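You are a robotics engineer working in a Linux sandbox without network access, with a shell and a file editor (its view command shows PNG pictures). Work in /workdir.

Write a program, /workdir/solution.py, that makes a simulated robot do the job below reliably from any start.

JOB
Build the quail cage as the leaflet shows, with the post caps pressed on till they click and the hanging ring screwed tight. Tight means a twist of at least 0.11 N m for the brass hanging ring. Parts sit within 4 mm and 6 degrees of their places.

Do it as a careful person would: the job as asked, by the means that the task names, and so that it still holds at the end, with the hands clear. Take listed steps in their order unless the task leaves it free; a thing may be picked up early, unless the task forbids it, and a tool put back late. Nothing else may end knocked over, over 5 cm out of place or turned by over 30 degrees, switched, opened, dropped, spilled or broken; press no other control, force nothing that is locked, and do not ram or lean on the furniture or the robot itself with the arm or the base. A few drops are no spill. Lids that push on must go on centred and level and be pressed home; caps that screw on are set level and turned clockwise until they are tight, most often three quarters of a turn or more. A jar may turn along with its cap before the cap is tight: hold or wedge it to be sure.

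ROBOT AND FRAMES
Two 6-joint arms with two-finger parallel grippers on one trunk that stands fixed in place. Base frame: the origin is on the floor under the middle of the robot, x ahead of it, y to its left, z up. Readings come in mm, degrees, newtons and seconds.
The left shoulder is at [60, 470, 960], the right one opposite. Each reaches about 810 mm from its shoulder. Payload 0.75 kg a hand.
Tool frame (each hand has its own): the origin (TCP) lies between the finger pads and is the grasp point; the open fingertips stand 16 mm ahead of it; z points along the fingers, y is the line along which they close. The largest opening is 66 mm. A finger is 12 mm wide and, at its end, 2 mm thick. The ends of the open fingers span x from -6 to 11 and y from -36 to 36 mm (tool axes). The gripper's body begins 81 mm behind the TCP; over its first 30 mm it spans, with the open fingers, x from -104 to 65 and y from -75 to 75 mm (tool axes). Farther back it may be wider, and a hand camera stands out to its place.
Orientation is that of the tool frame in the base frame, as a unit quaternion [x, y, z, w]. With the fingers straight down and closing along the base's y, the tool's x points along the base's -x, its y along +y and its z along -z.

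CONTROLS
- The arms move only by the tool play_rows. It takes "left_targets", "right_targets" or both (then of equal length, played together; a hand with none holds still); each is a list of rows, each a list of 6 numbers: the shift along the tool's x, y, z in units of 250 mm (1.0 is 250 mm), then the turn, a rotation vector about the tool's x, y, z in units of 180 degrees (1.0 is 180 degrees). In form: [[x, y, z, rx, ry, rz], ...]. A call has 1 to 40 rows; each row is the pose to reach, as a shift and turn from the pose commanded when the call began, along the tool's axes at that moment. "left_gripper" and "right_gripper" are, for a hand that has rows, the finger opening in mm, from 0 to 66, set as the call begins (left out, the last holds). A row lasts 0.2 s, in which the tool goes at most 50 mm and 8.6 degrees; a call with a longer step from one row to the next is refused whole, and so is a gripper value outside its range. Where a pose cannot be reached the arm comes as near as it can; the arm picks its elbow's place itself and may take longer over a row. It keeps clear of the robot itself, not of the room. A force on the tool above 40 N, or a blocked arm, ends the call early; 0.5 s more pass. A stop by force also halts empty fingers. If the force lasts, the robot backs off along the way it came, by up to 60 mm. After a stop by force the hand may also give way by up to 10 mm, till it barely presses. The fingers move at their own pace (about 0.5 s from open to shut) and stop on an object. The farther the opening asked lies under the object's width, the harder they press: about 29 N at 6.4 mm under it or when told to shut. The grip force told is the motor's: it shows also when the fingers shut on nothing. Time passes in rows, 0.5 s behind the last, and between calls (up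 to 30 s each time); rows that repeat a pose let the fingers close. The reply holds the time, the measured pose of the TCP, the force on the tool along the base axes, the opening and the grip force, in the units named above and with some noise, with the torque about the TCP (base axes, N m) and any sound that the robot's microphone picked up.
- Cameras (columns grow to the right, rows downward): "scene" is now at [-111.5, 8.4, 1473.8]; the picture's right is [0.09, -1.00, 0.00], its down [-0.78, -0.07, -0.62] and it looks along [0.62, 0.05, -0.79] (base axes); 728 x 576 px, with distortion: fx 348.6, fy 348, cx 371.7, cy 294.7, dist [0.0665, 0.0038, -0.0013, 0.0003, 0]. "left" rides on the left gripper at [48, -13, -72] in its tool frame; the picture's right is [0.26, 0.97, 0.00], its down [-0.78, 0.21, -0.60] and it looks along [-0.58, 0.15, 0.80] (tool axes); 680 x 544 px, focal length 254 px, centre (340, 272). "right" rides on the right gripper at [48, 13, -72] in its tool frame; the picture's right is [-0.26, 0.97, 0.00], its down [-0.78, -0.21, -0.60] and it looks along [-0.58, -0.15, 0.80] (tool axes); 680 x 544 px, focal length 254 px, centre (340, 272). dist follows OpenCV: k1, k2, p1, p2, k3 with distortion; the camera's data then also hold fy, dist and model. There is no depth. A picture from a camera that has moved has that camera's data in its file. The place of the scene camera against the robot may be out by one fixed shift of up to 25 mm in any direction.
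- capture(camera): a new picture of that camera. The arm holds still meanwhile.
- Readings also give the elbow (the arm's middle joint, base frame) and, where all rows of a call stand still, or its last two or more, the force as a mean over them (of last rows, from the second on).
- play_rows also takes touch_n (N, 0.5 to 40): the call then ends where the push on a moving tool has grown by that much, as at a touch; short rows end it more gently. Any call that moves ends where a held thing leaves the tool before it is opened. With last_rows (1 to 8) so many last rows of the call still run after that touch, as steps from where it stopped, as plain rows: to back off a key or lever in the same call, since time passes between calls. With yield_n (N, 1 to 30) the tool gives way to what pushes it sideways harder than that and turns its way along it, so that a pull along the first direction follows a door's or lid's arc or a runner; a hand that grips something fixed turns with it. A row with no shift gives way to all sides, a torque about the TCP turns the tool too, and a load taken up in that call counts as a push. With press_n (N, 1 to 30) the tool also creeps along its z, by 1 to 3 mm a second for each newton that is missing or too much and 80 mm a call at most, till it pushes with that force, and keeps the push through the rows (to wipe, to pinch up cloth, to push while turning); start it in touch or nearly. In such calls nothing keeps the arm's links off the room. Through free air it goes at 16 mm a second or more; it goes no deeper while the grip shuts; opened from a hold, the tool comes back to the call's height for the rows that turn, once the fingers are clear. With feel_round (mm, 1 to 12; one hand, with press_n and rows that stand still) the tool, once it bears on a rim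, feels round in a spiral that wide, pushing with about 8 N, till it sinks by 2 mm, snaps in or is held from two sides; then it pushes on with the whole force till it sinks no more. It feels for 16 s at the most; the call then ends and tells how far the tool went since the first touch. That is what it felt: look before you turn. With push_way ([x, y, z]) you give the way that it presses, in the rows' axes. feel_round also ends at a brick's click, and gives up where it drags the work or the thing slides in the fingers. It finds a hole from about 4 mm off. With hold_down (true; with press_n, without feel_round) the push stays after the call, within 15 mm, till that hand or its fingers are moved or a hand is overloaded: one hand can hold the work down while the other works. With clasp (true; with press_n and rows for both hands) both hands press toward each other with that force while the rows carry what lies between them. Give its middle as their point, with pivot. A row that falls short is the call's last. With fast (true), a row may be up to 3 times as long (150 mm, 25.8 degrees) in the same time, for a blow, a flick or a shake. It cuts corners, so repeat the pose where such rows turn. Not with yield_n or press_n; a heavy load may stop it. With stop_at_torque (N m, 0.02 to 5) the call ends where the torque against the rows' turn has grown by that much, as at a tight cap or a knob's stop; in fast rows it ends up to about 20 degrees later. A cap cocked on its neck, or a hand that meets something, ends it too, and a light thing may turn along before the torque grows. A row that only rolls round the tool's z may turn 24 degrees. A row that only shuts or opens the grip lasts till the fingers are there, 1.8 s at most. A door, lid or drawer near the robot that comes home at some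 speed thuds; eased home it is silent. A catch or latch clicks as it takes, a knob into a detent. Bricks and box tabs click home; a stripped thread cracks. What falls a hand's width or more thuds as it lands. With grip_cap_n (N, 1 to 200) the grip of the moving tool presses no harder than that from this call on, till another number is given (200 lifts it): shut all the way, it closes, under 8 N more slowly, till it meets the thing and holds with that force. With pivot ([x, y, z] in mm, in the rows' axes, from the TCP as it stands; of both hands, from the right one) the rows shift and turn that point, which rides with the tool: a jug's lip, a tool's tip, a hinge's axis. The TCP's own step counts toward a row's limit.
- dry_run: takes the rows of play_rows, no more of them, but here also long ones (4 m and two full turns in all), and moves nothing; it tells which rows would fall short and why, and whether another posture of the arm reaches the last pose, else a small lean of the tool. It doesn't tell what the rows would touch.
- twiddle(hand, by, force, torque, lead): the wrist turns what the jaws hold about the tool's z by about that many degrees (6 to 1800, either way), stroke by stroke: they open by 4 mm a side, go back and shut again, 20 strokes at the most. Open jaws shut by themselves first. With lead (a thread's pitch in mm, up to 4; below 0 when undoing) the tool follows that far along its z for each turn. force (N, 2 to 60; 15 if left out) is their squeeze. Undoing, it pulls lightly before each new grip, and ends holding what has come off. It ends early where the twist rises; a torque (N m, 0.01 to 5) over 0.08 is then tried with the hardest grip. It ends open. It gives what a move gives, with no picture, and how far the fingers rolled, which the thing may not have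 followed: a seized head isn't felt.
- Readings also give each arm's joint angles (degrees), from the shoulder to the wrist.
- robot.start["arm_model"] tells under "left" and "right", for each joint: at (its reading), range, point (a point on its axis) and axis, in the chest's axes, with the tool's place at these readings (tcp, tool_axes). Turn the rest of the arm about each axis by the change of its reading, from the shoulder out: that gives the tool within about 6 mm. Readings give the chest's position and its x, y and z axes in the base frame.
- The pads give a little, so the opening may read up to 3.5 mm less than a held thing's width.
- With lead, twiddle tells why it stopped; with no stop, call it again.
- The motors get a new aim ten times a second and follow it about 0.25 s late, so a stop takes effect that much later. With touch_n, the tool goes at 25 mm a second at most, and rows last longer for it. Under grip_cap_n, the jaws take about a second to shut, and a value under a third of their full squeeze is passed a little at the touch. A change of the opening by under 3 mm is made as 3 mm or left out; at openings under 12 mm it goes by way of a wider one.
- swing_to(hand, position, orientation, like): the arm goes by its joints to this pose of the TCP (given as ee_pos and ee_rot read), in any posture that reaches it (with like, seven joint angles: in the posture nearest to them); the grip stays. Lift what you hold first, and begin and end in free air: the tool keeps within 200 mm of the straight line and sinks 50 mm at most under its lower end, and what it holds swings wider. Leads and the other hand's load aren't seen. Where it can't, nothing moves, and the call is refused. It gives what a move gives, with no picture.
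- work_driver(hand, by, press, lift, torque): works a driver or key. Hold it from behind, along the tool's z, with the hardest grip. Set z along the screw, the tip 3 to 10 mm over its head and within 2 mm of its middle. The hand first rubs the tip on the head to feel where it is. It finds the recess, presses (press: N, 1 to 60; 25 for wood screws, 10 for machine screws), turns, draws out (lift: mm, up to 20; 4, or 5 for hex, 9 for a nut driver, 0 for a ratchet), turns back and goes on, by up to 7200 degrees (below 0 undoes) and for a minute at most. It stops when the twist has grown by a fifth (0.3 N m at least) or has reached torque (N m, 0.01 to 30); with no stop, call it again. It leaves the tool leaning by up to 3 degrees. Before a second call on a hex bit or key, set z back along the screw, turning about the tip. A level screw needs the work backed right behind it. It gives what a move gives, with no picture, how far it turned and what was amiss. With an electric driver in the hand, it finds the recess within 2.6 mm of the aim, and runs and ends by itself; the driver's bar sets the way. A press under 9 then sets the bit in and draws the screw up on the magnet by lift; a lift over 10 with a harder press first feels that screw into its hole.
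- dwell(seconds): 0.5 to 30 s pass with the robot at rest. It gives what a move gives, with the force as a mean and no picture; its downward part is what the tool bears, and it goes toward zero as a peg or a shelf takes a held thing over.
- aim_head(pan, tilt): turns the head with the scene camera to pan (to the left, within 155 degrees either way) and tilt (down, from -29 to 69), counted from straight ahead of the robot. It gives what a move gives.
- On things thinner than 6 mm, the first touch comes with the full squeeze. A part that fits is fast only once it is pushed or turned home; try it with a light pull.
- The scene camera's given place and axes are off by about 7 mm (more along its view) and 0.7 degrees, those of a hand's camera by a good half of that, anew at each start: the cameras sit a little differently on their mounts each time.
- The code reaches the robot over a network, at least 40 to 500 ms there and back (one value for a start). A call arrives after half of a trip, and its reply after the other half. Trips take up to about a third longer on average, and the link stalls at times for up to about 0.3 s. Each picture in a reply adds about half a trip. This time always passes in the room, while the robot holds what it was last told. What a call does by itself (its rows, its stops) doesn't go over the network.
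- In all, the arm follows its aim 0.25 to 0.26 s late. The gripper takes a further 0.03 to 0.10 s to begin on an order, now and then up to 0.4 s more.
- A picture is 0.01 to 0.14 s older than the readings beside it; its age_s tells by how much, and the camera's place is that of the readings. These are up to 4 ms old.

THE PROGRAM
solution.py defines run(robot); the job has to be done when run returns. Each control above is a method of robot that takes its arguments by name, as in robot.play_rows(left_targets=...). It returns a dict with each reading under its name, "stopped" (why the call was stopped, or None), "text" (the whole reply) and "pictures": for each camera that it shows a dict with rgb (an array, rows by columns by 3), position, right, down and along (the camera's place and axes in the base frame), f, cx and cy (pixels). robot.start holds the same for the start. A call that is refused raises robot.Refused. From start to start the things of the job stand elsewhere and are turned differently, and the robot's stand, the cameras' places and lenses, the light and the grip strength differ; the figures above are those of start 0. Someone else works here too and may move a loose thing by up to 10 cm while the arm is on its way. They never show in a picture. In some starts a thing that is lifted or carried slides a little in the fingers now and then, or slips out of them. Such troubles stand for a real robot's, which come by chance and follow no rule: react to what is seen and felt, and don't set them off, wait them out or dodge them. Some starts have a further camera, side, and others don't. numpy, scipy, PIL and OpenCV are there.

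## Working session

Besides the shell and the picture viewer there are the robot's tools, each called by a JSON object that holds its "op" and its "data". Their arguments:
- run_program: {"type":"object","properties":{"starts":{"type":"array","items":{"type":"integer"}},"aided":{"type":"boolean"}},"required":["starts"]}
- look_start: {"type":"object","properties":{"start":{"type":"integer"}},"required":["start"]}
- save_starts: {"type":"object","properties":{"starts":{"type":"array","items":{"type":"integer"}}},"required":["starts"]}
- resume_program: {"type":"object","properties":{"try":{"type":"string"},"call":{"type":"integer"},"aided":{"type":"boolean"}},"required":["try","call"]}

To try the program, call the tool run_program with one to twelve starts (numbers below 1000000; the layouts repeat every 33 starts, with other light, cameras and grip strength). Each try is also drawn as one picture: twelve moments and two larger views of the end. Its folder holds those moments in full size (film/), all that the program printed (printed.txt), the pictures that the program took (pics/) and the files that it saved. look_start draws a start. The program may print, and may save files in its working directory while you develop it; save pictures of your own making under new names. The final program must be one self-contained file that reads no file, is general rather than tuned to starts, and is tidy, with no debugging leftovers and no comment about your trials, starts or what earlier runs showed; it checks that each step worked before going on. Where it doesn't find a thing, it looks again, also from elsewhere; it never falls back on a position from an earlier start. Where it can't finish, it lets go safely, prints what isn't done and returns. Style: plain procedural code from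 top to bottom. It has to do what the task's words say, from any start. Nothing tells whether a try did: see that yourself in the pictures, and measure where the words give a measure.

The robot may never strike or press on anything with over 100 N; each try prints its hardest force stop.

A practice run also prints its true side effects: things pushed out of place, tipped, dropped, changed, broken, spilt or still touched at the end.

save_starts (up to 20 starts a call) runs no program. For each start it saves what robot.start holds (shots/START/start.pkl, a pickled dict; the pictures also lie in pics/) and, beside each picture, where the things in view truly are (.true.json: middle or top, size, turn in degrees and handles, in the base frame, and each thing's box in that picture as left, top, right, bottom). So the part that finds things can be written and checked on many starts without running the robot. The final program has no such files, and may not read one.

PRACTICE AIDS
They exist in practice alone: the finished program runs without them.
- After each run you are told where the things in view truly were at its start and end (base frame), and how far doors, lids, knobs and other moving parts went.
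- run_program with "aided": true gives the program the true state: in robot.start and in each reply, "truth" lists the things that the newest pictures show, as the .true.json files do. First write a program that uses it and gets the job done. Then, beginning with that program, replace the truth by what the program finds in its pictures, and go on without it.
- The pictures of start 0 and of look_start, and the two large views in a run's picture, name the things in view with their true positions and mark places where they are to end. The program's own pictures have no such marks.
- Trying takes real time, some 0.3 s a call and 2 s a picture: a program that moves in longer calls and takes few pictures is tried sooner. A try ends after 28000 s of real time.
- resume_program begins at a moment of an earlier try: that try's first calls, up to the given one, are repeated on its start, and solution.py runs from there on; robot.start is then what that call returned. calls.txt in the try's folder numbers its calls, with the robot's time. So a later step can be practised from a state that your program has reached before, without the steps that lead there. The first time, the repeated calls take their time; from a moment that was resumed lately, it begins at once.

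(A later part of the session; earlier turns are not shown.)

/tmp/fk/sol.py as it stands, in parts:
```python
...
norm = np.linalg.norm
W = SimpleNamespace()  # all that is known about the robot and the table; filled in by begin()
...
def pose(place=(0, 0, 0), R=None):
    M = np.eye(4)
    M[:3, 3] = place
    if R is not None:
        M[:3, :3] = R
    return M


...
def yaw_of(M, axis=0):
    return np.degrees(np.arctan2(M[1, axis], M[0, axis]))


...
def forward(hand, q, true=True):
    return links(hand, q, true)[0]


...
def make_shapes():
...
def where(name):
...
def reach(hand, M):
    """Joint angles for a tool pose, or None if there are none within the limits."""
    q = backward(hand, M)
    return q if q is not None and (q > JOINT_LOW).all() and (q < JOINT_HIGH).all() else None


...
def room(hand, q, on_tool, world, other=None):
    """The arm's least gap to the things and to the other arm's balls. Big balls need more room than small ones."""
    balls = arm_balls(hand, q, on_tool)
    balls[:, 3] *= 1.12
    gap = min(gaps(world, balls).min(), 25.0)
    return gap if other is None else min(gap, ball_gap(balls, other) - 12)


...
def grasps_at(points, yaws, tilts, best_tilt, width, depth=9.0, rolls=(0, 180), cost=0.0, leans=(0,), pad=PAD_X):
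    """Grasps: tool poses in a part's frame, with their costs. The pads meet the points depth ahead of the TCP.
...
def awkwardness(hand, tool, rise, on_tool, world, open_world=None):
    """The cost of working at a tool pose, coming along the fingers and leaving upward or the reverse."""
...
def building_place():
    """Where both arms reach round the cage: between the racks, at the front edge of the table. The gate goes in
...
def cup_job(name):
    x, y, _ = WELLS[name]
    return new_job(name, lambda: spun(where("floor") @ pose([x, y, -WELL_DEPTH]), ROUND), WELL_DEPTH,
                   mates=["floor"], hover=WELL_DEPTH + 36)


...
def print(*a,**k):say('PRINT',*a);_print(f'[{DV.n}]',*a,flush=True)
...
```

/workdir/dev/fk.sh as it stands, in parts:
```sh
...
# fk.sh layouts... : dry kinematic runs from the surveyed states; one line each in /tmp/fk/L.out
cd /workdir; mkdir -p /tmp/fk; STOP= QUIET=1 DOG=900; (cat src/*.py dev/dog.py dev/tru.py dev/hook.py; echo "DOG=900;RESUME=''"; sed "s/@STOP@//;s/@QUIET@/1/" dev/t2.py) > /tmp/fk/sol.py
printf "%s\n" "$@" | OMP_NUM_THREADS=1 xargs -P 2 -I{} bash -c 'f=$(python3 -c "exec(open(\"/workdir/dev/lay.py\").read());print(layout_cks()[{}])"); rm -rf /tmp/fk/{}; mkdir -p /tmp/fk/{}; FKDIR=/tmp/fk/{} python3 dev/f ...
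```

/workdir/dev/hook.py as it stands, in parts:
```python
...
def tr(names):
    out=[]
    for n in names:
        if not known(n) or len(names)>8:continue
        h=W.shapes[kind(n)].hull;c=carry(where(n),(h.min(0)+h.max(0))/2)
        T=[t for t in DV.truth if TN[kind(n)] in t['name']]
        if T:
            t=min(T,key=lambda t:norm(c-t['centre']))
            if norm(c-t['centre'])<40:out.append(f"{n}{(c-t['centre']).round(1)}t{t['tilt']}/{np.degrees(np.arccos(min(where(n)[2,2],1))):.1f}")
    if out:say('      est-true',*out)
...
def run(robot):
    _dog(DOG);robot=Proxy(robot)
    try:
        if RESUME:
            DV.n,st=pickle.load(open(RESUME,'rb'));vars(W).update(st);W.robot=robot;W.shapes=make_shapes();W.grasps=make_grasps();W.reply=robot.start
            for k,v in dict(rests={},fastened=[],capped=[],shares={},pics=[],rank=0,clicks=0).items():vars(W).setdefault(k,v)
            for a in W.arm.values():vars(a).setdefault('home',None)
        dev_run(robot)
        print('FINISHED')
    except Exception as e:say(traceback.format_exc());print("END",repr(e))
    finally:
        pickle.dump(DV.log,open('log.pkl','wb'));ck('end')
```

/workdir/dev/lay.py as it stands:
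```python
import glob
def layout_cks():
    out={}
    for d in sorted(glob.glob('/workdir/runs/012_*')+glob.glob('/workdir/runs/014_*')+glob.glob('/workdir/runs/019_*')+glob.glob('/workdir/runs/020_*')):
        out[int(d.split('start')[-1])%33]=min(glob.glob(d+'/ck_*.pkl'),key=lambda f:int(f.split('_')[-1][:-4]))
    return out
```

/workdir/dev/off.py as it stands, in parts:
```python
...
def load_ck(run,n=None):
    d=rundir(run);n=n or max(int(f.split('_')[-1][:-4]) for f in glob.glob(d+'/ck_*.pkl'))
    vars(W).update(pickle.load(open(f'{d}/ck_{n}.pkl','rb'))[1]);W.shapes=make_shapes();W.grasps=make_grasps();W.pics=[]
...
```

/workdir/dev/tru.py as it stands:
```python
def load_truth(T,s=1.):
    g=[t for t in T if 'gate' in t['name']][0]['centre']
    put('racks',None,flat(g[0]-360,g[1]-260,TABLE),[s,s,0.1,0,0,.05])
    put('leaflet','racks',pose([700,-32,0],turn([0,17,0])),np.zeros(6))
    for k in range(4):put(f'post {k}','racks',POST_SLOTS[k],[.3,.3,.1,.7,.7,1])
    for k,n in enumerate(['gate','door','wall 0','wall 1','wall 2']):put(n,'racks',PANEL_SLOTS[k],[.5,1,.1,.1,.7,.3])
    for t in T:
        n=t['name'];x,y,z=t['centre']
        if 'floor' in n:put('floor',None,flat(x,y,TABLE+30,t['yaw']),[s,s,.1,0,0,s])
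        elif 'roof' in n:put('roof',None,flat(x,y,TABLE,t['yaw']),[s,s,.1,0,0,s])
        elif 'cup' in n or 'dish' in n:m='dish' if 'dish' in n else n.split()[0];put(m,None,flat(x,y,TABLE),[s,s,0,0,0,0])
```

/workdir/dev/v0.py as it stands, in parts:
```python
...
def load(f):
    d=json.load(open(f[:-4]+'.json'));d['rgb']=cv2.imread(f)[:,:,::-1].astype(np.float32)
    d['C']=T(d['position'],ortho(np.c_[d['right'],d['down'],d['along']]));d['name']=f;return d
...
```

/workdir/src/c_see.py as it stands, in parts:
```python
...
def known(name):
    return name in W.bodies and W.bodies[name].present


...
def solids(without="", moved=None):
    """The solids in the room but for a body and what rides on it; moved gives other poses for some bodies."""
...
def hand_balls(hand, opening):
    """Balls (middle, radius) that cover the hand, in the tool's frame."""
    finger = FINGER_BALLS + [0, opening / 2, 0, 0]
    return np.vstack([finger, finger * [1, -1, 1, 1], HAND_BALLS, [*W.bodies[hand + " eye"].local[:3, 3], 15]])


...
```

View /workdir/v/a.png

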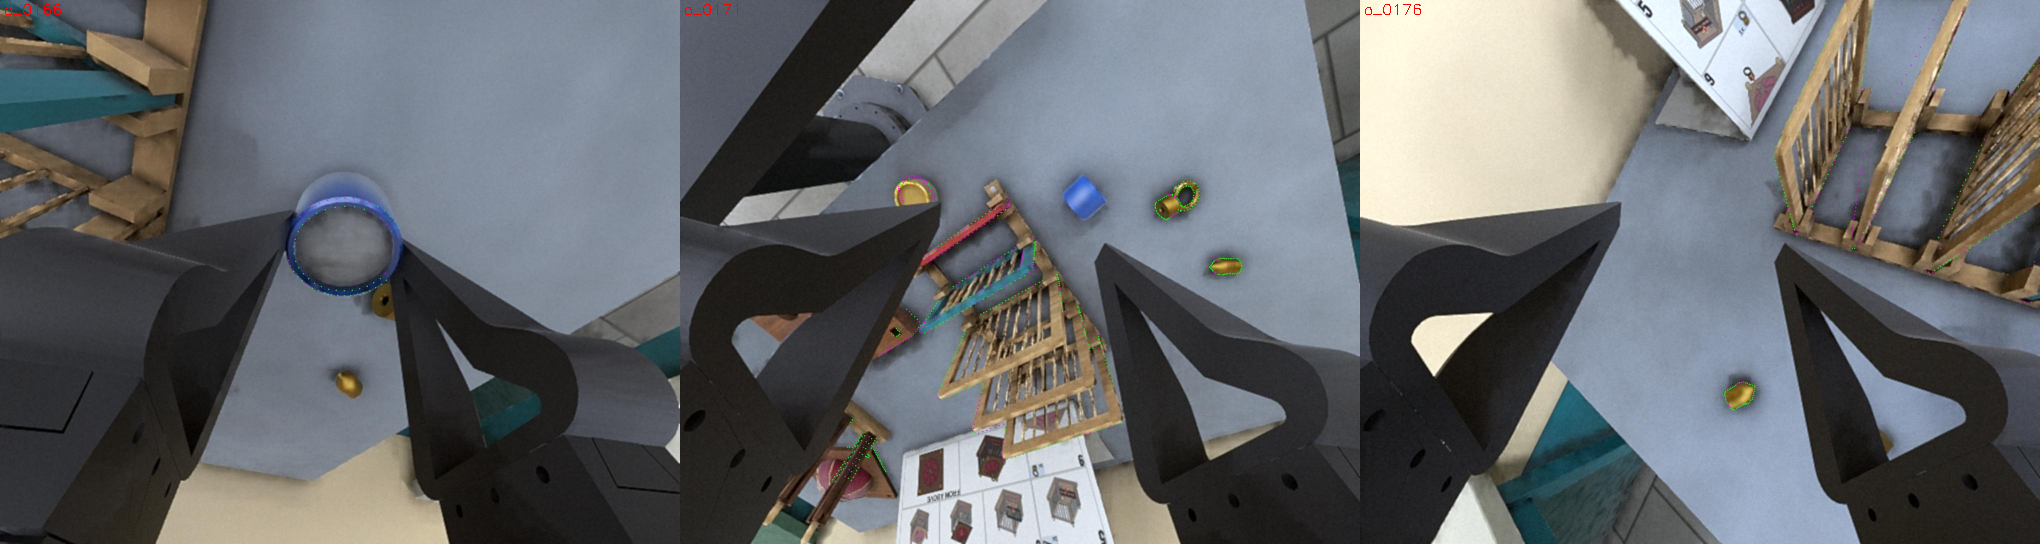

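```bash
cd /workdir && cat > /tmp/a.py <<'E'
exec(open('/workdir/dev/off.py').read());exec(open('/workdir/dev/lay.py').read())
C=layout_cks();o=[]
for L in range(33):
    vars(W).update(pickle.load(open(C[L],'rb'))[1]);W.shapes=make_shapes();r=where('racks')[:2,3];s=building_place()
    o.append(f"{L}:{r[0]:.0f},{r[1]:.0f}>{s[1,3]:.0f}/{yaw_of(s):.0f}")
print(*o)
E
python3 /tmp/a.py; for L in 6 14; do grep -E "CK|plan" /tmp/fk/$L/log.txt | tail -n 22 | head -n 12| cut -c1-120; done; python3 dev/lg.py 022_start26 178 181 p m | cut -c1-150 | head; grep -E "plan blue" /tmp/fk/26/log.txt | cut -c1-140
```

```text
0:-2,90>90/0 1:56,-54>6/180 2:-6,-8>52/180 3:-5,-17>43/-90 4:-8,88>90/0 5:10,93>90/90 6:-5,92>90/0 7:54,91>90/90 8:56,132>97/0 9:10,100>90/-90 10:62,148>113/0 11:-4,128>93/180 12:-7,39>90/180 13:4,40>90/-90 14:2,-2>58/180 15:-3,96>90/180 16:-3,-9>51/-90 17:-2,91>90/180 18:5,-9>51/-90 19:4,45>90/0 20:44,125>90/180 21:-7,145>110/-90 22:3,-7>53/-90 23:1,86>90/90 24:48,84>90/-90 25:1,37>90/-90 26:0,90>90/0 27:-0,90>90/0 28:-4,86>90/90 29:-5,-8>52/-90 30:6,92>90/90 31:-6,79>90/0 32:-4,88>90/-180
[132 175s] CK place blue wall 41 cpu 13
[132 175s] plan blue ('left', 1.23, 'tilt', 0, 'w', 42.0, array([ 0.,  0., 24.]), 'drop', 0)
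[161 215s] CK place yellow wall 51 cpu 16
[161 215s] plan yellow ('right', 1.38, 'tilt', 0, 'w', 42.0, array([ 0.,  0., 24.]), 'drop', 0)
[190 254s] CK place_wall left wall 54 cpu 17
[190 254s] plan wall 2 None
[190 254s] plan wall 2 None
[190 254s] plan wall 2 None
[190 254s] plan wall 2 None
[191 257s] plan wall 2 None
[191 257s] plan wall 2 None
[191 257s] plan wall 2 None
[140 185s] CK place blue wall 19 cpu 15
[140 185s] plan blue ('left', 1.17, 'tilt', 0, 'w', 42.0, array([ 0.,  0., 24.]), 'drop', 0)
[169 225s] CK place yellow wall 22 cpu 17
[169 225s] plan yellow ('left', 1.08, 'tilt', 0, 'w', 42.0, array([ 0.,  0., 24.]), 'drop', 0)
[199 268s] CK place_wall left wall 25 cpu 20
[199 268s] plan wall 2 None
[199 268s] plan wall 2 None
[199 268s] plan wall 2 None
[199 268s] plan wall 2 None
[200 270s] plan wall 2 None
[200 270s] plan wall 2 None
[200 270s] plan wall 2 None
178 anchor left [0.01 0.07 -0.04 0. 0.18 0.]
180 rl f=72 dish=99 | F[-2.1 0.9] dish[ 0. 0. -0.7]t0/0.5
180 sits dish True [0.5 0.6]
180 CK place blue
180 plan blue None
180 PRINT Trying again: no grasp brings the blue to its place
180 plan blue None
180 PRINT Trying again: no grasp brings the blue to its place
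180 plan blue None
180 PRINT Trying again: no grasp brings the blue to its place
[140 183s] plan blue ('left', 4.36, 'tilt', 18, 'w', 42.0, array([ 0.,  0., 24.]), 'drop', 0)
```

```bash
cd /workdir && python3 - <<'E'
s=open('dev/hook.py').read()
s=s.replace("            for a in W.arm.values():vars(a).setdefault('home',None)","            for a in W.arm.values():vars(a).setdefault('home',None)\n            if 'floor' not in W.placed:W.post_at={};W.site=building_place()")
s=s.replace("if not known(n) or len(names)>8:continue","if not known(n) or len(names)>12:continue")
open('dev/hook.py','w').write(s)
E
cat > /tmp/a.py <<'E'
exec(open('/workdir/dev/off.py').read())
load_ck('022_start26');print(where('blue')[:3,3]-where('racks')[:3,3])
job=cup_job('blue');M=where('blue');world=solids(without='blue');ow=solids()
for depth,z in ((9,24),(14,24),(2,18)):
    G=grasps_at([(0,0,z)],range(0,360,6),range(0,60,4),0,42,depth,leans=(0,-6,6,-12,12,-18,18))
    res=[]
    for g in G:
        T=M@g.taken;q=reach('left',T)
        if q is None:continue
        for girth in (60,52):
            a=awkwardness('left',T,35,hand_balls('left',girth),world,ow)
            if a<np.inf:res.append((round(a,2),girth,int(np.degrees(np.arccos(-g.pose[2,2]))),round(np.degrees(np.arcsin(T[2,1]))),round(yaw_of(T,2)),q.round(),round(room('left',q,hand_balls('left',girth),world),1)));break
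    res.sort(key=lambda r:r[0]+abs(r[3])/12);print(depth,len(res));[print(r) for r in res[:5]]
E
python3 /tmp/a.py; sed -n '378,398p' src/c_see.py | cut -c1-160
```

```text
[664.99 139.75  -0.01]
9 57
(np.float64(1.49), 52, 52, 0, 30, array([ 35.,  67.,  50., -61.,  55.,  99.]), np.float64(4.2))
(np.float64(1.54), 52, 48, 0, 30, array([ 34.,  66.,  49., -55.,  55.,  93.]), np.float64(2.9))
(np.float64(1.62), 52, 48, 0, 30, array([ 34.,  66.,  49., -55.,  55., -86.]), np.float64(2.1))
(np.float64(1.65), 52, 44, 0, 30, array([ 33.,  66.,  47., -49.,  55.,  88.]), np.float64(2.1))
(np.float64(1.66), 52, 44, 0, 30, array([ 33.,  66.,  47., -49.,  55., -91.]), np.float64(1.9))
14 91
(np.float64(1.32), 52, 48, 0, 30, array([ 34.,  65.,  50., -55.,  55.,  94.]), np.float64(4.2))
(np.float64(1.37), 60, 56, 0, 30, array([ 36.,  67.,  53., -67.,  56., 104.]), np.float64(4.4))
(np.float64(1.41), 52, 52, 0, 30, array([ 35.,  66.,  52., -62.,  55., -80.]), np.float64(3.7))
(np.float64(1.44), 52, 48, 0, 30, array([ 35.,  66.,  50., -56.,  55., -85.]), np.float64(3.0))
(np.float64(1.48), 52, 44, 0, 30, array([ 33.,  65.,  48., -49.,  55.,  88.]), np.float64(2.8))
2 8
(np.float64(1.83), 52, 44, 0, 30, array([ 33.,  68.,  45., -49.,  55., -91.]), np.float64(2.5))
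(np.float64(1.87), 52, 48, 0, 30, array([ 33.,  68.,  47., -55.,  54.,  93.]), np.float64(1.9))
(np.float64(1.9), 52, 44, 0, 30, array([ 33.,  68.,  44., -49.,  55.,  87.]), np.float64(2.0))
(np.float64(1.7), 52, 52, 6, 29, array([ 34.,  68.,  50., -62.,  53.,  91.]), np.float64(3.2))
(np.float64(1.71), 52, 56, 6, 28, array([ 35.,  68.,  52., -69.,  53.,  97.]), np.float64(2.8))
def family_line(name):
    """The body and all that it rides on."""
    return [name] + (family_line(W.bodies[name].parent) if name in W.bodies else [])


def with_riders(name):
    """The body and all that rides on it."""
    return [other for other in PARTS if known(other) and name in family_line(other)]


# ---------------------------------------------------------------- the arms as balls

HAND_BALLS = np.array([(x, y, -98, 19) for x in (-14, 16) for y in (-58, -29, 0, 29, 58)]
                      + [(48, 0, -97, 18), (-48, 0, -104, 24), (-80, 0, -108, 27), (-55, 0, -140, 30),
                         (0, 0, -130, 33), (0, 0, -165, 33), (0, 0, -200, 38)], float)
FINGER_BALLS = np.array([(0.5, 1.4, 14.4, 1.6), (5, 1.4, 14.4, 1.6), (-1, 3, 9, 3), (6.5, 3, 9, 3), (-2, 5, 2, 4.5),
                         (7.5, 5, 2, 4.5), (-3, 8, -7, 6), (8.5, 8, -7, 6), (-5, 12, -19, 9), (10.5, 12, -19, 9),
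                         (-7, 17, -35, 13), (13, 17, -35, 13), (-10, 21, -55, 17), (17, 21, -52, 17),
                         (-8, 22, -74, 18), (12, 22, -74, 18)], float)
```

```bash
cd /workdir && cat > /tmp/a.py <<'E'
exec(open('/workdir/dev/off.py').read())
big=[]
for d in sorted(glob.glob('runs/022_*')+glob.glob('runs/014_*')):
    L=pickle.load(open(d+'/log.pkl','rb'));o=[]
    for k,e in enumerate(L):
        n,h,b,q,aim,way,free,held,want,F,T=e
        err=(forward(h,q,False)-forward(h,want,False))[:3,3]
        if held=='roof' and len(o)<3:o.append(f"{h[0]}{err[2]:.0f} {(q-want)[[1,2,4]].round(1)}")
        if free and held!='roof' and norm(b[0]-q)>25:big.append((norm(err),err[2]))
    if o:print(d[5:],*o)
big=np.array(big);print(len(big),np.percentile(big[:,0],[50,90,99,99.9]),np.percentile(big[:,1],[.1,1,10,50]))
E
python3 /tmp/a.py
```

```text
014_start15 r-5 [ 0.3  0.5 -0.1] r-4 [ 0.6 -0.3  0.1] r-8 [ 0.5  0.4 -0.3]
014_start2 r-3 [ 0.4 -0.   0.1] r-4 [ 0.8 -0.8  0.6] r-7 [ 0.4  0.4 -0.2]
014_start21 r-6 [ 0.6 -0.   0.1] r-4 [0.3 0.  0.3] r-4 [ 0.5 -0.2  0. ]
014_start25 r-5 [0.5 0.1 0.4] r-7 [ 0.1  0.9 -0.4] r-4 [ 0.4 -0.2  0.5]
014_start4 r-8 [ 0.8 -0.1  0.4] r-5 [-0.   0.9 -0.3] r-0 [ 0.2 -0.2 -0.1]
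014_start7 r-9 [ 0.8 -0.3  0.4] r-5 [0.2 0.4 0.1] r-5 [ 0.6 -0.4  0.5]
014_start9 r-5 [0.3 0.2 0.2] r-5 [0.3 0.1 0.3] r-4 [ 0.5 -0.1 -0.2]
022_start0 r-3 [ 0.3 -0.   0.3] r-5 [ 0.5 -0.1  0.1] r-4 [ 0.2  0.1 -0.1]
022_start11 r-3 [ 0.3 -0.1  0.1] r-7 [ 0.4  0.3 -0.2] r3 [ 0.1 -0.6  0.4]
022_start12 r-5 [ 0.3  0.4 -0.2] r-7 [0.3 0.4 0.1] r-3 [ 0.1  0.2 -0.1]
022_start15 r-3 [ 0.4 -0.   0.3] r-4 [0.3 0.  0.4] r-6 [ 0.7 -0.3  0.3]
022_start24 r-4 [ 0.3  0.  -0. ] r-3 [ 0.1  0.2 -0. ] r-3 [ 0.3  0.1 -0.1]
022_start25 r-4 [0.4 0.1 0.2] r-6 [ 0.2  0.6 -0.3] r-7 [ 0.8 -0.2  0.1]
022_start3 r-7 [ 0.7 -0.  -0.1] r-3 [-0.1  0.7 -0.1] r-4 [0.3 0.1 0.2]
022_start7 r-11 [ 1.  -0.   0.3] r-16 [ 1.1  0.5 -0.4] r2 [-0.1 -0.1  0. ]
1576 [ 1.9   3.76  8.41 16.95] [-12.17  -5.5   -1.71   0.16]
```

```bash
cd /workdir && sed -n '1,375p' src/c_see.py
```

```text
# ---------------------------------------------------------------- the filter

JOINT_OFFSET = np.array([0.8, 0.8, 0.8, 2.2, 2.2, 2.0])  # standard deviations before anything is seen
JOINT_PLAY = np.array([0.14, 0.14, 0.16, 0.22, 0.3, 0.22])  # what changes from one posture to the next


def new_block(spread):
    """Appends unknowns with these standard deviations to the filter and returns their slice."""
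    block = slice(len(W.x), len(W.x) + len(spread))
    W.x = np.r_[W.x, np.zeros(len(spread))]
    W.P = np.pad(W.P, (0, len(spread)))
    W.P[block, block] = np.diag(np.square(spread))
    return block


def kind(name):
    return name.split()[0]


def known(name):
    return name in W.bodies and W.bodies[name].present


def put(name, parent, local, spread):
    """Notes that a body lies at this pose on its parent: a body, a hand or None, the room."""
    if name not in W.bodies:
        W.bodies[name] = SimpleNamespace(block=new_block(spread))
    body = W.bodies[name]
    body.parent, body.local, body.present = parent, local, kind(name) in W.shapes
    W.x[body.block] = W.P[body.block, :] = W.P[:, body.block] = 0
    loosen(name, spread)


def loosen(name, spread):
    block = W.bodies[name].block
    W.P[block, block] += np.diag(np.square(spread))


def shift(name, local, spread):
    """Notes that a body has moved to about this pose on its parent."""
    W.bodies[name].local, W.x[W.bodies[name].block] = local, 0
    loosen(name, spread)


def belief():
    return W.x.copy(), W.P.copy(), {name: body.local for name, body in W.bodies.items()}, W.shares


def believe(x, P, poses, shares):
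    W.x, W.P, W.shares = x.copy(), P.copy(), shares
    for name, local in poses.items():
        W.bodies[name].local = local


def joint_error(hand):
    return W.x[W.arm[hand].offset] + W.x[W.arm[hand].play]


def angles(hand):
    """The true joint angles, as far as they are known."""
    return W.arm[hand].q + joint_error(hand)


def locate(name):
    """True pose of a body, hand or camera, and its twist for a unit change of each unknown."""
    if name is None:
        return np.eye(4), np.zeros((6, len(W.x)))
    if name in HANDS:
        arm, J = W.arm[name], locate(name + " base")[1]
        tool, points, axes = links(name, angles(name))
        J[:, arm.offset] = J[:, arm.play] = twists(points, axes)
        return tool, J
    body, M = W.bodies[name], where(name)
    parent, J = locate(body.parent)
    J[:, body.block] = np.hstack([np.vstack([parent[:3, :3], np.zeros((3, 3))]), twists(M[:3, 3], parent[:3, :3].T)])
    return M, J


def where(name):
    if name is None:
        return np.eye(4)
    if name in HANDS:
        return forward(name, angles(name))
    body = W.bodies[name]
    change = W.x[body.block]
    return where(body.parent) @ pose(body.local[:3, 3] + change[:3], turn(change[3:]) @ body.local[:3, :3])


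def note_joints(hand, q):
    """Takes in new joint angles; the farther the arm went, the less is known of its play."""
    arm = W.arm[hand]
    kept = np.exp(-np.abs(q - arm.q).sum() / 60)
    W.x[arm.play] *= kept
    W.P[arm.play, :] *= kept
    W.P[:, arm.play] *= kept
    W.P[arm.play, arm.play] += np.diag(JOINT_PLAY ** 2 * (1 - kept ** 2))
    arm.q = q


# ---------------------------------------------------------------- pictures and rays

FINGER_HULLS = ([(-1, 0, 16), (6.4, 0, 16), (8.7, 2, 16), (-3, 2, 16), (-27, 7, -56), (-16, 32, -56),
                 (21, 32, -50), (30, 6, -50)],
                [(x, y, z) for y in (4, 38) for x, z in ((26, -36), (35, -42), (35, -54), (27, -75), (-27, -75),
                                                         (-27, -50))])
FINGER_EDGES = (((6.4, 0.03, 16), (-1, 0.03, 16), (0, -1, 1)), ((-1, 0.03, 16), (-17.6, 4.66, -30), (-1, -1, 0)),
                ((8.66, 2.04, 16), (13.9, 13.53, -10), (1, 1, 0)))  # from, to, way out; y counts from the pad


def camera_pose(data):
    u, _, vt = np.linalg.svd(np.array([data["right"], data["down"], data["along"]]).T)
    return pose(data["position"], u @ vt)


def project(pic, C, points):
    local = (points - C[:3, 3]) @ C[:3, :3]
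    return local[..., :2] / np.maximum(local[..., 2:], 1.0) * pic.f + pic.centre


def back_project(pic, C, pixels, height):
    rays = np.c_[(np.reshape(pixels, (-1, 2)) - pic.centre) / pic.f, np.ones(np.size(pixels) // 2)] @ C[:3, :3].T
    return C[:3, 3] + rays * (height - C[2, 3]) / np.minimum(rays[:, 2:], -1e-3)


def lens_of(camera, data):
    """A picture without its pixels."""
    return SimpleNamespace(camera=camera, eye=camera + " eye", f=data["f"], size=np.array(data["rgb"].shape[1::-1]),
                           centre=np.array([data["cx"], data["cy"]]) - 0.5, hidden=None, slopes={})


def finger_mask(pic):
    mask = np.zeros(pic.size[::-1], np.uint8)
    if pic.camera in HANDS:
        mount, half = inv(where(pic.camera)) @ where(pic.eye), W.arm[pic.camera].opening / 2
        for hull in FINGER_HULLS:
            for side in (-1, 1):
                u = project(pic, mount, (np.array(hull) + [0, half, 0]) * [1, side, 1])
                cv2.fillConvexPoly(mask, cv2.convexHull(np.clip(u, -4000, 4000).astype(np.int32)), 1)
        mask[-60:] = 1  # the gripper's body may show here
    return cv2.dilate(mask, np.ones((7, 7), np.uint8)) > 0


def develop(camera, data):
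    """Makes a picture free of distortion and colour cast, by the colour of the table or else of the wood."""
    pic = lens_of(camera, data)
    rgb = np.ascontiguousarray(data["rgb"])
    if "dist" in data:
        K = np.array([[pic.f, 0, pic.centre[0]], [0, data.get("fy", pic.f), pic.centre[1]], [0, 0, 1]])
        ideal = K.copy()
        ideal[1, 1] = pic.f
        maps = cv2.initUndistortRectifyMap(K, np.array(data["dist"]), None, ideal, tuple(pic.size), cv2.CV_32FC1)
        rgb = cv2.remap(rgb, *maps, cv2.INTER_CUBIC, borderMode=cv2.BORDER_REPLICATE)
    pic.hidden = finger_mask(pic)
    grid = np.stack(np.meshgrid(*(np.arange(4, n, 10) for n in pic.size)), -1).reshape(-1, 2)
    C = where(pic.eye)
    spots = back_project(pic, C, grid, TABLE)
    on_table = (spots[:, 0] > 270) & (spots[:, 0] < 700) & (np.abs(spots[:, 1] - 50) < 520)
    due = first_hits(C[:3, 3], spots, solids(), arm_balls_seen(camera))[1]
    for colour, usable in (("walnut", True), ("table", on_table)):
        some = grid[usable & (due == COLOURS[colour]).all(1) & ~pic.hidden[grid[:, 1], grid[:, 0]]]
        if len(some) > (60 if colour == "table" else 300):
            W.gain[camera] = COLOURS[colour] / np.maximum(np.median(rgb[some[:, 1], some[:, 0]], axis=0), 10)
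    pic.rgb = rgb.astype(np.float32) * W.gain[camera].astype(np.float32)
    return pic


def solids(without="", moved=None):
    """The solids in the room but for a body and what rides on it; moved gives other poses for some bodies."""
    rows, axes, owners = [], [], []
    for name, body in W.bodies.items():
        if body.present and without not in family_line(name):
            M, own = (moved[name] if name in (moved or ()) else where(name)), W.shapes[kind(name)].solids
            rows.append(np.c_[carry(M, own[:, :3]), own[:, 3:]])
            axes.append(np.broadcast_to(M[:3, :3], (len(own), 3, 3)))
            owners += [name] * len(own)
    rows = np.vstack(rows)
    return SimpleNamespace(middle=rows[:, :3], axes=np.vstack(axes), half=rows[:, 3:6], round=rows[:, 6] > 0,
                           opaque=rows[:, 7] > 0, colour=rows[:, 8:], owner=np.array(owners))


def first_hits(eye, points, world, balls, skip=None):
    """Distance along each ray from the eye through a point to the first solid, and that solid's colour.
    The arms' balls are black. The round solids of the body skip are passed through."""
    rays = unit(points - eye)
    reach, colour = np.full(len(rays), np.inf), np.tile(np.array(COLOURS["table"], float), (len(rays), 1))
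    towards = world.middle - eye
    miss = (towards ** 2).sum(1) - np.maximum(rays @ towards.T, 0) ** 2
    ray, k = np.nonzero((miss < (world.half ** 2).sum(1)) & world.opaque & ~(world.round & (world.owner == skip)))
    start = -np.einsum("ki,kij->kj", towards[k], world.axes[k])
    way = np.einsum("ki,kij->kj", rays[ray], world.axes[k]) + 1e-9
    ends = np.stack([(-world.half[k] - start) / way, (world.half[k] - start) / way])
    enter, leave = ends.min(0), ends.max(0)
    a, b = (way[:, :2] ** 2).sum(1), (way * start)[:, :2].sum(1)
    root = np.sqrt(np.maximum(b * b - a * ((start[:, :2] ** 2).sum(1) - world.half[k, 0] ** 2), 0))
    enter = np.maximum(enter.max(1), np.where(world.round[k], (-b - root) / a, 0))
    leave = np.minimum(leave.min(1), np.where(world.round[k], (-b + root) / a, np.inf))
    order = np.nonzero(enter < leave)[0]
    order = order[np.argsort(-enter[order])]
    reach[ray[order]], colour[ray[order]] = enter[order], world.colour[k[order]]
    if len(balls):
        towards = balls[:, :3] - eye
        along = rays @ towards.T
        nearest = np.where((along > 0) & ((towards ** 2).sum(1) - along ** 2 < balls[:, 3] ** 2), along, np.inf).min(1)
        colour[nearest < reach] = 0
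        reach = np.minimum(reach, nearest)
    return reach, colour


def inside(pic, u, border=4):
    ok = (u > border).all(-1) & (u < pic.size - 1 - border).all(-1)
    if pic.hidden is not None:
        k = np.clip(u, 0, pic.size - 1).astype(int)
        ok &= ~pic.hidden[k[..., 1], k[..., 0]]
    return ok


def edge_view(pic, C, points, along, out):
    """Pixels of edge samples, their outward normals in the picture, and how they move with the points."""
    u = project(pic, C, points)
    local = (points - C[:3, 3]) @ C[:3, :3]
    depth = np.maximum(local[:, 2], 1.0)[:, None, None]
    slope = pic.f / depth * (C[:3, :2].T - local[:, :2, None] / depth * C[:3, 2])
    normal = unit(np.einsum("nij,nj->ni", slope, along))[:, ::-1] * [1, -1]
    normal *= np.where(np.einsum("ni,nij,nj->n", normal, slope, out) < 0, -1, 1)[:, None]
    motion = np.concatenate([slope, cross(points[:, None], slope)], axis=2)
    return SimpleNamespace(points=points, u=u, normal=normal, motion=motion,
                           row=np.einsum("ni,nij->nj", normal, motion))


def visible_edges(pic, C, name, M, world, balls):
    """Those edges of a body at the pose M that should show in the picture, with their colour contrast."""
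    edges, eye = W.shapes[kind(name)].edges, C[:3, 3]
    sight = carry(inv(M), eye) - edges[:, :3]
    edges = edges[(sight * edges[:, 9:12]).sum(1) * (sight * edges[:, 12:15]).sum(1) < 0]
    points = carry(M, edges[:, :3])
    keep = inside(pic, project(pic, C, points)) & ((points - eye) @ C[:3, 2] > 25)
    edges, points = edges[keep], points[keep]
    along, out = edges[:, 3:6] @ M[:3, :3].T, edges[:, 6:9] @ M[:3, :3].T
    distance, sight = norm(points - eye, axis=1), unit(points - eye)
    aside = unit(cross(along, sight))
    aside *= np.sign((aside * out).sum(1))[:, None]
    painted = edges[:, 18:].any(1)
    nudge = np.where(painted, 0, 1.5 * distance / pic.f)[:, None] * aside
    reach, beyond = first_hits(eye, points + nudge, world, balls, name)
    beyond[painted] = edges[painted, 18:]
    step, shade = beyond - edges[:, 15:18], unit(beyond + edges[:, 15:18])
    weights = step - 0.7 * (step * shade).sum(1)[:, None] * shade
    contrast = (unit(weights) * step).sum(1)
    keep = (reach > distance - 1.5) & beyond.any(1) & (contrast > 12) & (norm(cross(along, sight), axis=1) > 0.15)
    keep &= ~painted | ((-sight @ M[:3, :3] * edges[:, 9:12]).sum(1) > 0.25)
    view = edge_view(pic, C, points[keep], along[keep], out[keep])
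    view.weights, view.contrast = unit(weights[keep]), contrast[keep]
    return view


def finger_edges(pic):
    tool, half, rows = where(pic.camera), W.arm[pic.camera].opening / 2, []
    for start, end, out in np.array(FINGER_EDGES):
        for side in (-1, 1):
            points = start + np.linspace(0.2, 0.8, 10)[:, None] * (end - start) + [0, half, 0]
            rows.append(np.hstack([points, np.tile(np.r_[unit(end - start), out], (10, 1))]) * np.tile([1, side, 1], 3))
    rows = np.vstack(rows)
    view = edge_view(pic, where(pic.eye), carry(tool, rows[:, :3]), rows[:, 3:6] @ tool[:3, :3].T,
                     rows[:, 6:] @ tool[:3, :3].T)
    view.weights, view.contrast = np.full((len(rows), 3), 3 ** -0.5), np.full(len(rows), 150.0)
    return view


# ---------------------------------------------------------------- fitting edges

def edge_scores(pic, view, u, blur):
    """How well (0 to 1) the picture shows the view's edges if they lie at the pixels u[guess, sample]."""
    if blur not in pic.slopes:
        soft = cv2.GaussianBlur(pic.rgb, (0, 0), blur) * (2.5 * np.hypot(blur, 1))
        pic.slopes[blur] = np.concatenate(np.gradient(soft, axis=(1, 0)), axis=2).reshape(-1, 6)
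    k = np.clip(np.rint(u), 0, pic.size - 1).astype(np.int32)
    wanted = (view.normal[:, :, None] * (view.weights / view.contrast[:, None])[:, None]).reshape(-1, 6)
    strength = np.einsum("gnk,nk->gn", pic.slopes[blur][k[..., 1] * pic.size[0] + k[..., 0]], wanted.astype(np.float32))
    return np.clip(strength * 1.6, -0.2, 1)


def thinned(view, count):
    keep = np.unique(np.linspace(0, len(view.u) - 1, count).astype(int))
    return SimpleNamespace(**{key: value[keep] for key, value in vars(view).items()})


def joint_view(pic, C, names):
    """The visible edges of several bodies, as one view."""
    world, balls = solids(), arm_balls_seen(pic.camera)
    views = [vars(visible_edges(pic, C, name, where(name), world, balls)) for name in names]
    return SimpleNamespace(**{key: np.concatenate([view[key] for view in views]) for key in views[0]})


def search(pic, view, J, least_sway=1.2):
    """Draws changes of the unknowns from their spread and narrows them down to the one that fits best."""
    view = thinned(view, 120)
    values, vectors = np.linalg.eigh(J @ W.P @ J.T)
    keep = values > 1e-12
    root = vectors[:, keep] * np.sqrt(values[keep])
    motion = view.motion @ root
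    sway = np.sqrt((motion ** 2).sum((1, 2)).mean())
    if sway < least_sway:
        return np.zeros(len(W.x))
    guesses = W.dice.normal(size=(int(np.clip(12 * sway ** 2, 150, 2500)), keep.sum())) * 1.3
    guesses[0] = 0
    jitter = np.linalg.cholesky(inv(np.einsum("nik,nil->kl", motion, motion) / len(motion) + 4 * np.eye(keep.sum())))
    for blur in [b for b in (4, 4, 2, 2, 1, 1) if b <= max(min(sway / 2, norm(view.u.std(0)) / 5), 1)]:
        u = view.u + (guesses @ motion.reshape(-1, keep.sum()).T).reshape(len(guesses), -1, 2)
        merit = edge_scores(pic, view, u, blur).mean(1) - 0.006 * (guesses ** 2).sum(1)
        best = guesses[np.argsort(-merit)[:12]]
        steps = 0.7 * blur * W.dice.normal(size=(360, keep.sum())) @ jitter.T
        guesses = np.vstack([guesses[:1], best, np.repeat(best, 30, 0) + steps])
    return W.P @ J.T @ (vectors[:, keep] / np.sqrt(values[keep])) @ best[0]


def edge_offsets(pic, view, window):
    """For each sample, how far out along its normal the edge lies (pixels), and how clearly it shows."""
    s = np.arange(-5, 5.01, 0.5)
    tangent = view.normal[:, ::-1] * [1, -1]
    grid = (view.u[:, None, None] + s[:, None, None] * view.normal[:, None, None]
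            + np.array([-1, 0, 1])[:, None] * tangent[:, None, None]).astype(np.float32).reshape(len(view.u), -1, 2)
    colours = cv2.remap(pic.rgb, grid, None, cv2.INTER_CUBIC, borderMode=cv2.BORDER_REPLICATE)
    level = np.einsum("nsk,nk->ns", colours.reshape(len(view.u), len(s), 3, 3).mean(2), view.weights)
    rise, s = level[:, 4:] - level[:, :-4], s[3:-3]
    before, here, after = rise[:, :-2], rise[:, 1:-1], rise[:, 2:]
    peak = np.where((here >= before) & (here > after), np.minimum(here / view.contrast[:, None], 0.8), 0)
    at = np.arange(len(peak)), (peak * np.exp(-0.5 * (s / window) ** 2)).argmax(1)
    offset = s[at[1]] + 0.25 * (before - after)[at] / np.minimum((before - 2 * here + after)[at], -1e-6)
    clear = np.where((peak[at] > 0.12) & (here[at] > 4), np.minimum(peak[at] / 0.35, 1), 0)
    return np.where(clear > 0, offset, 0), clear


def information(view, weight):
    """Weighted normal equations of a twist. Neighbouring samples err alike, so many count little more than
    some, and the whole outline may be too wide or too narrow."""
    weight = weight / 0.35 ** 2 / (1 + weight.sum() / 40)
    rows = view.row - weight @ view.row / (weight.sum() + 0.25 ** -2)
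    return (rows * weight[:, None]).T


def fit(pic, name, least=0.45, aligned=False):
    """Fits a body (or the fingers, for a hand's name) to a picture. Returns the share of its edges that were
    found, or None if too little of it is in view. Below the share least, nothing is changed. If the cage has been
    aligned as a whole, a part of it is searched for only within its own play."""
    prior, balls, share = W.x.copy(), arm_balls_seen(pic.camera), None
    for window in (0, 2.5, 1.5, 1.0):
        (C, JC), (M, JM) = locate(pic.eye), locate(name)
        J = JM - JC
        view = finger_edges(pic) if name in HANDS else visible_edges(pic, C, name, M, solids(), balls)
        if len(view.u) < 12:
            W.x = prior
            return share and 0.0
        if not window:
            if aligned:
                J = (JM - locate(W.bodies[name].parent)[1]) * (name != "floor")
            W.x = prior + search(pic, view, J)
            share = 1.0
            continue
        offset, clear = edge_offsets(pic, view, window)
        PJ, done, twist = W.P @ J.T, J @ (W.x - prior), np.zeros(6)
        for _ in range(4):
            miss = offset - view.row @ twist
            gather = information(view, clear / (1 + (miss / (0.6 * window)) ** 2) ** 2)
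            H = gather @ view.row
            damp = inv(np.eye(6) + H @ J @ PJ)
            pull = damp @ (gather @ offset + H @ done)
            twist = J @ PJ @ pull - done
        W.x = prior + PJ @ pull
        share = np.mean((clear > 0) & (np.abs(offset - view.row @ twist) < 1.0))
    if share < least or pull @ J @ PJ @ pull > 40:
        W.x = prior
        return min(share, least - 0.01)
    W.P -= PJ @ damp @ H @ PJ.T
    W.P = (W.P + W.P.T) / 2
    return share
```

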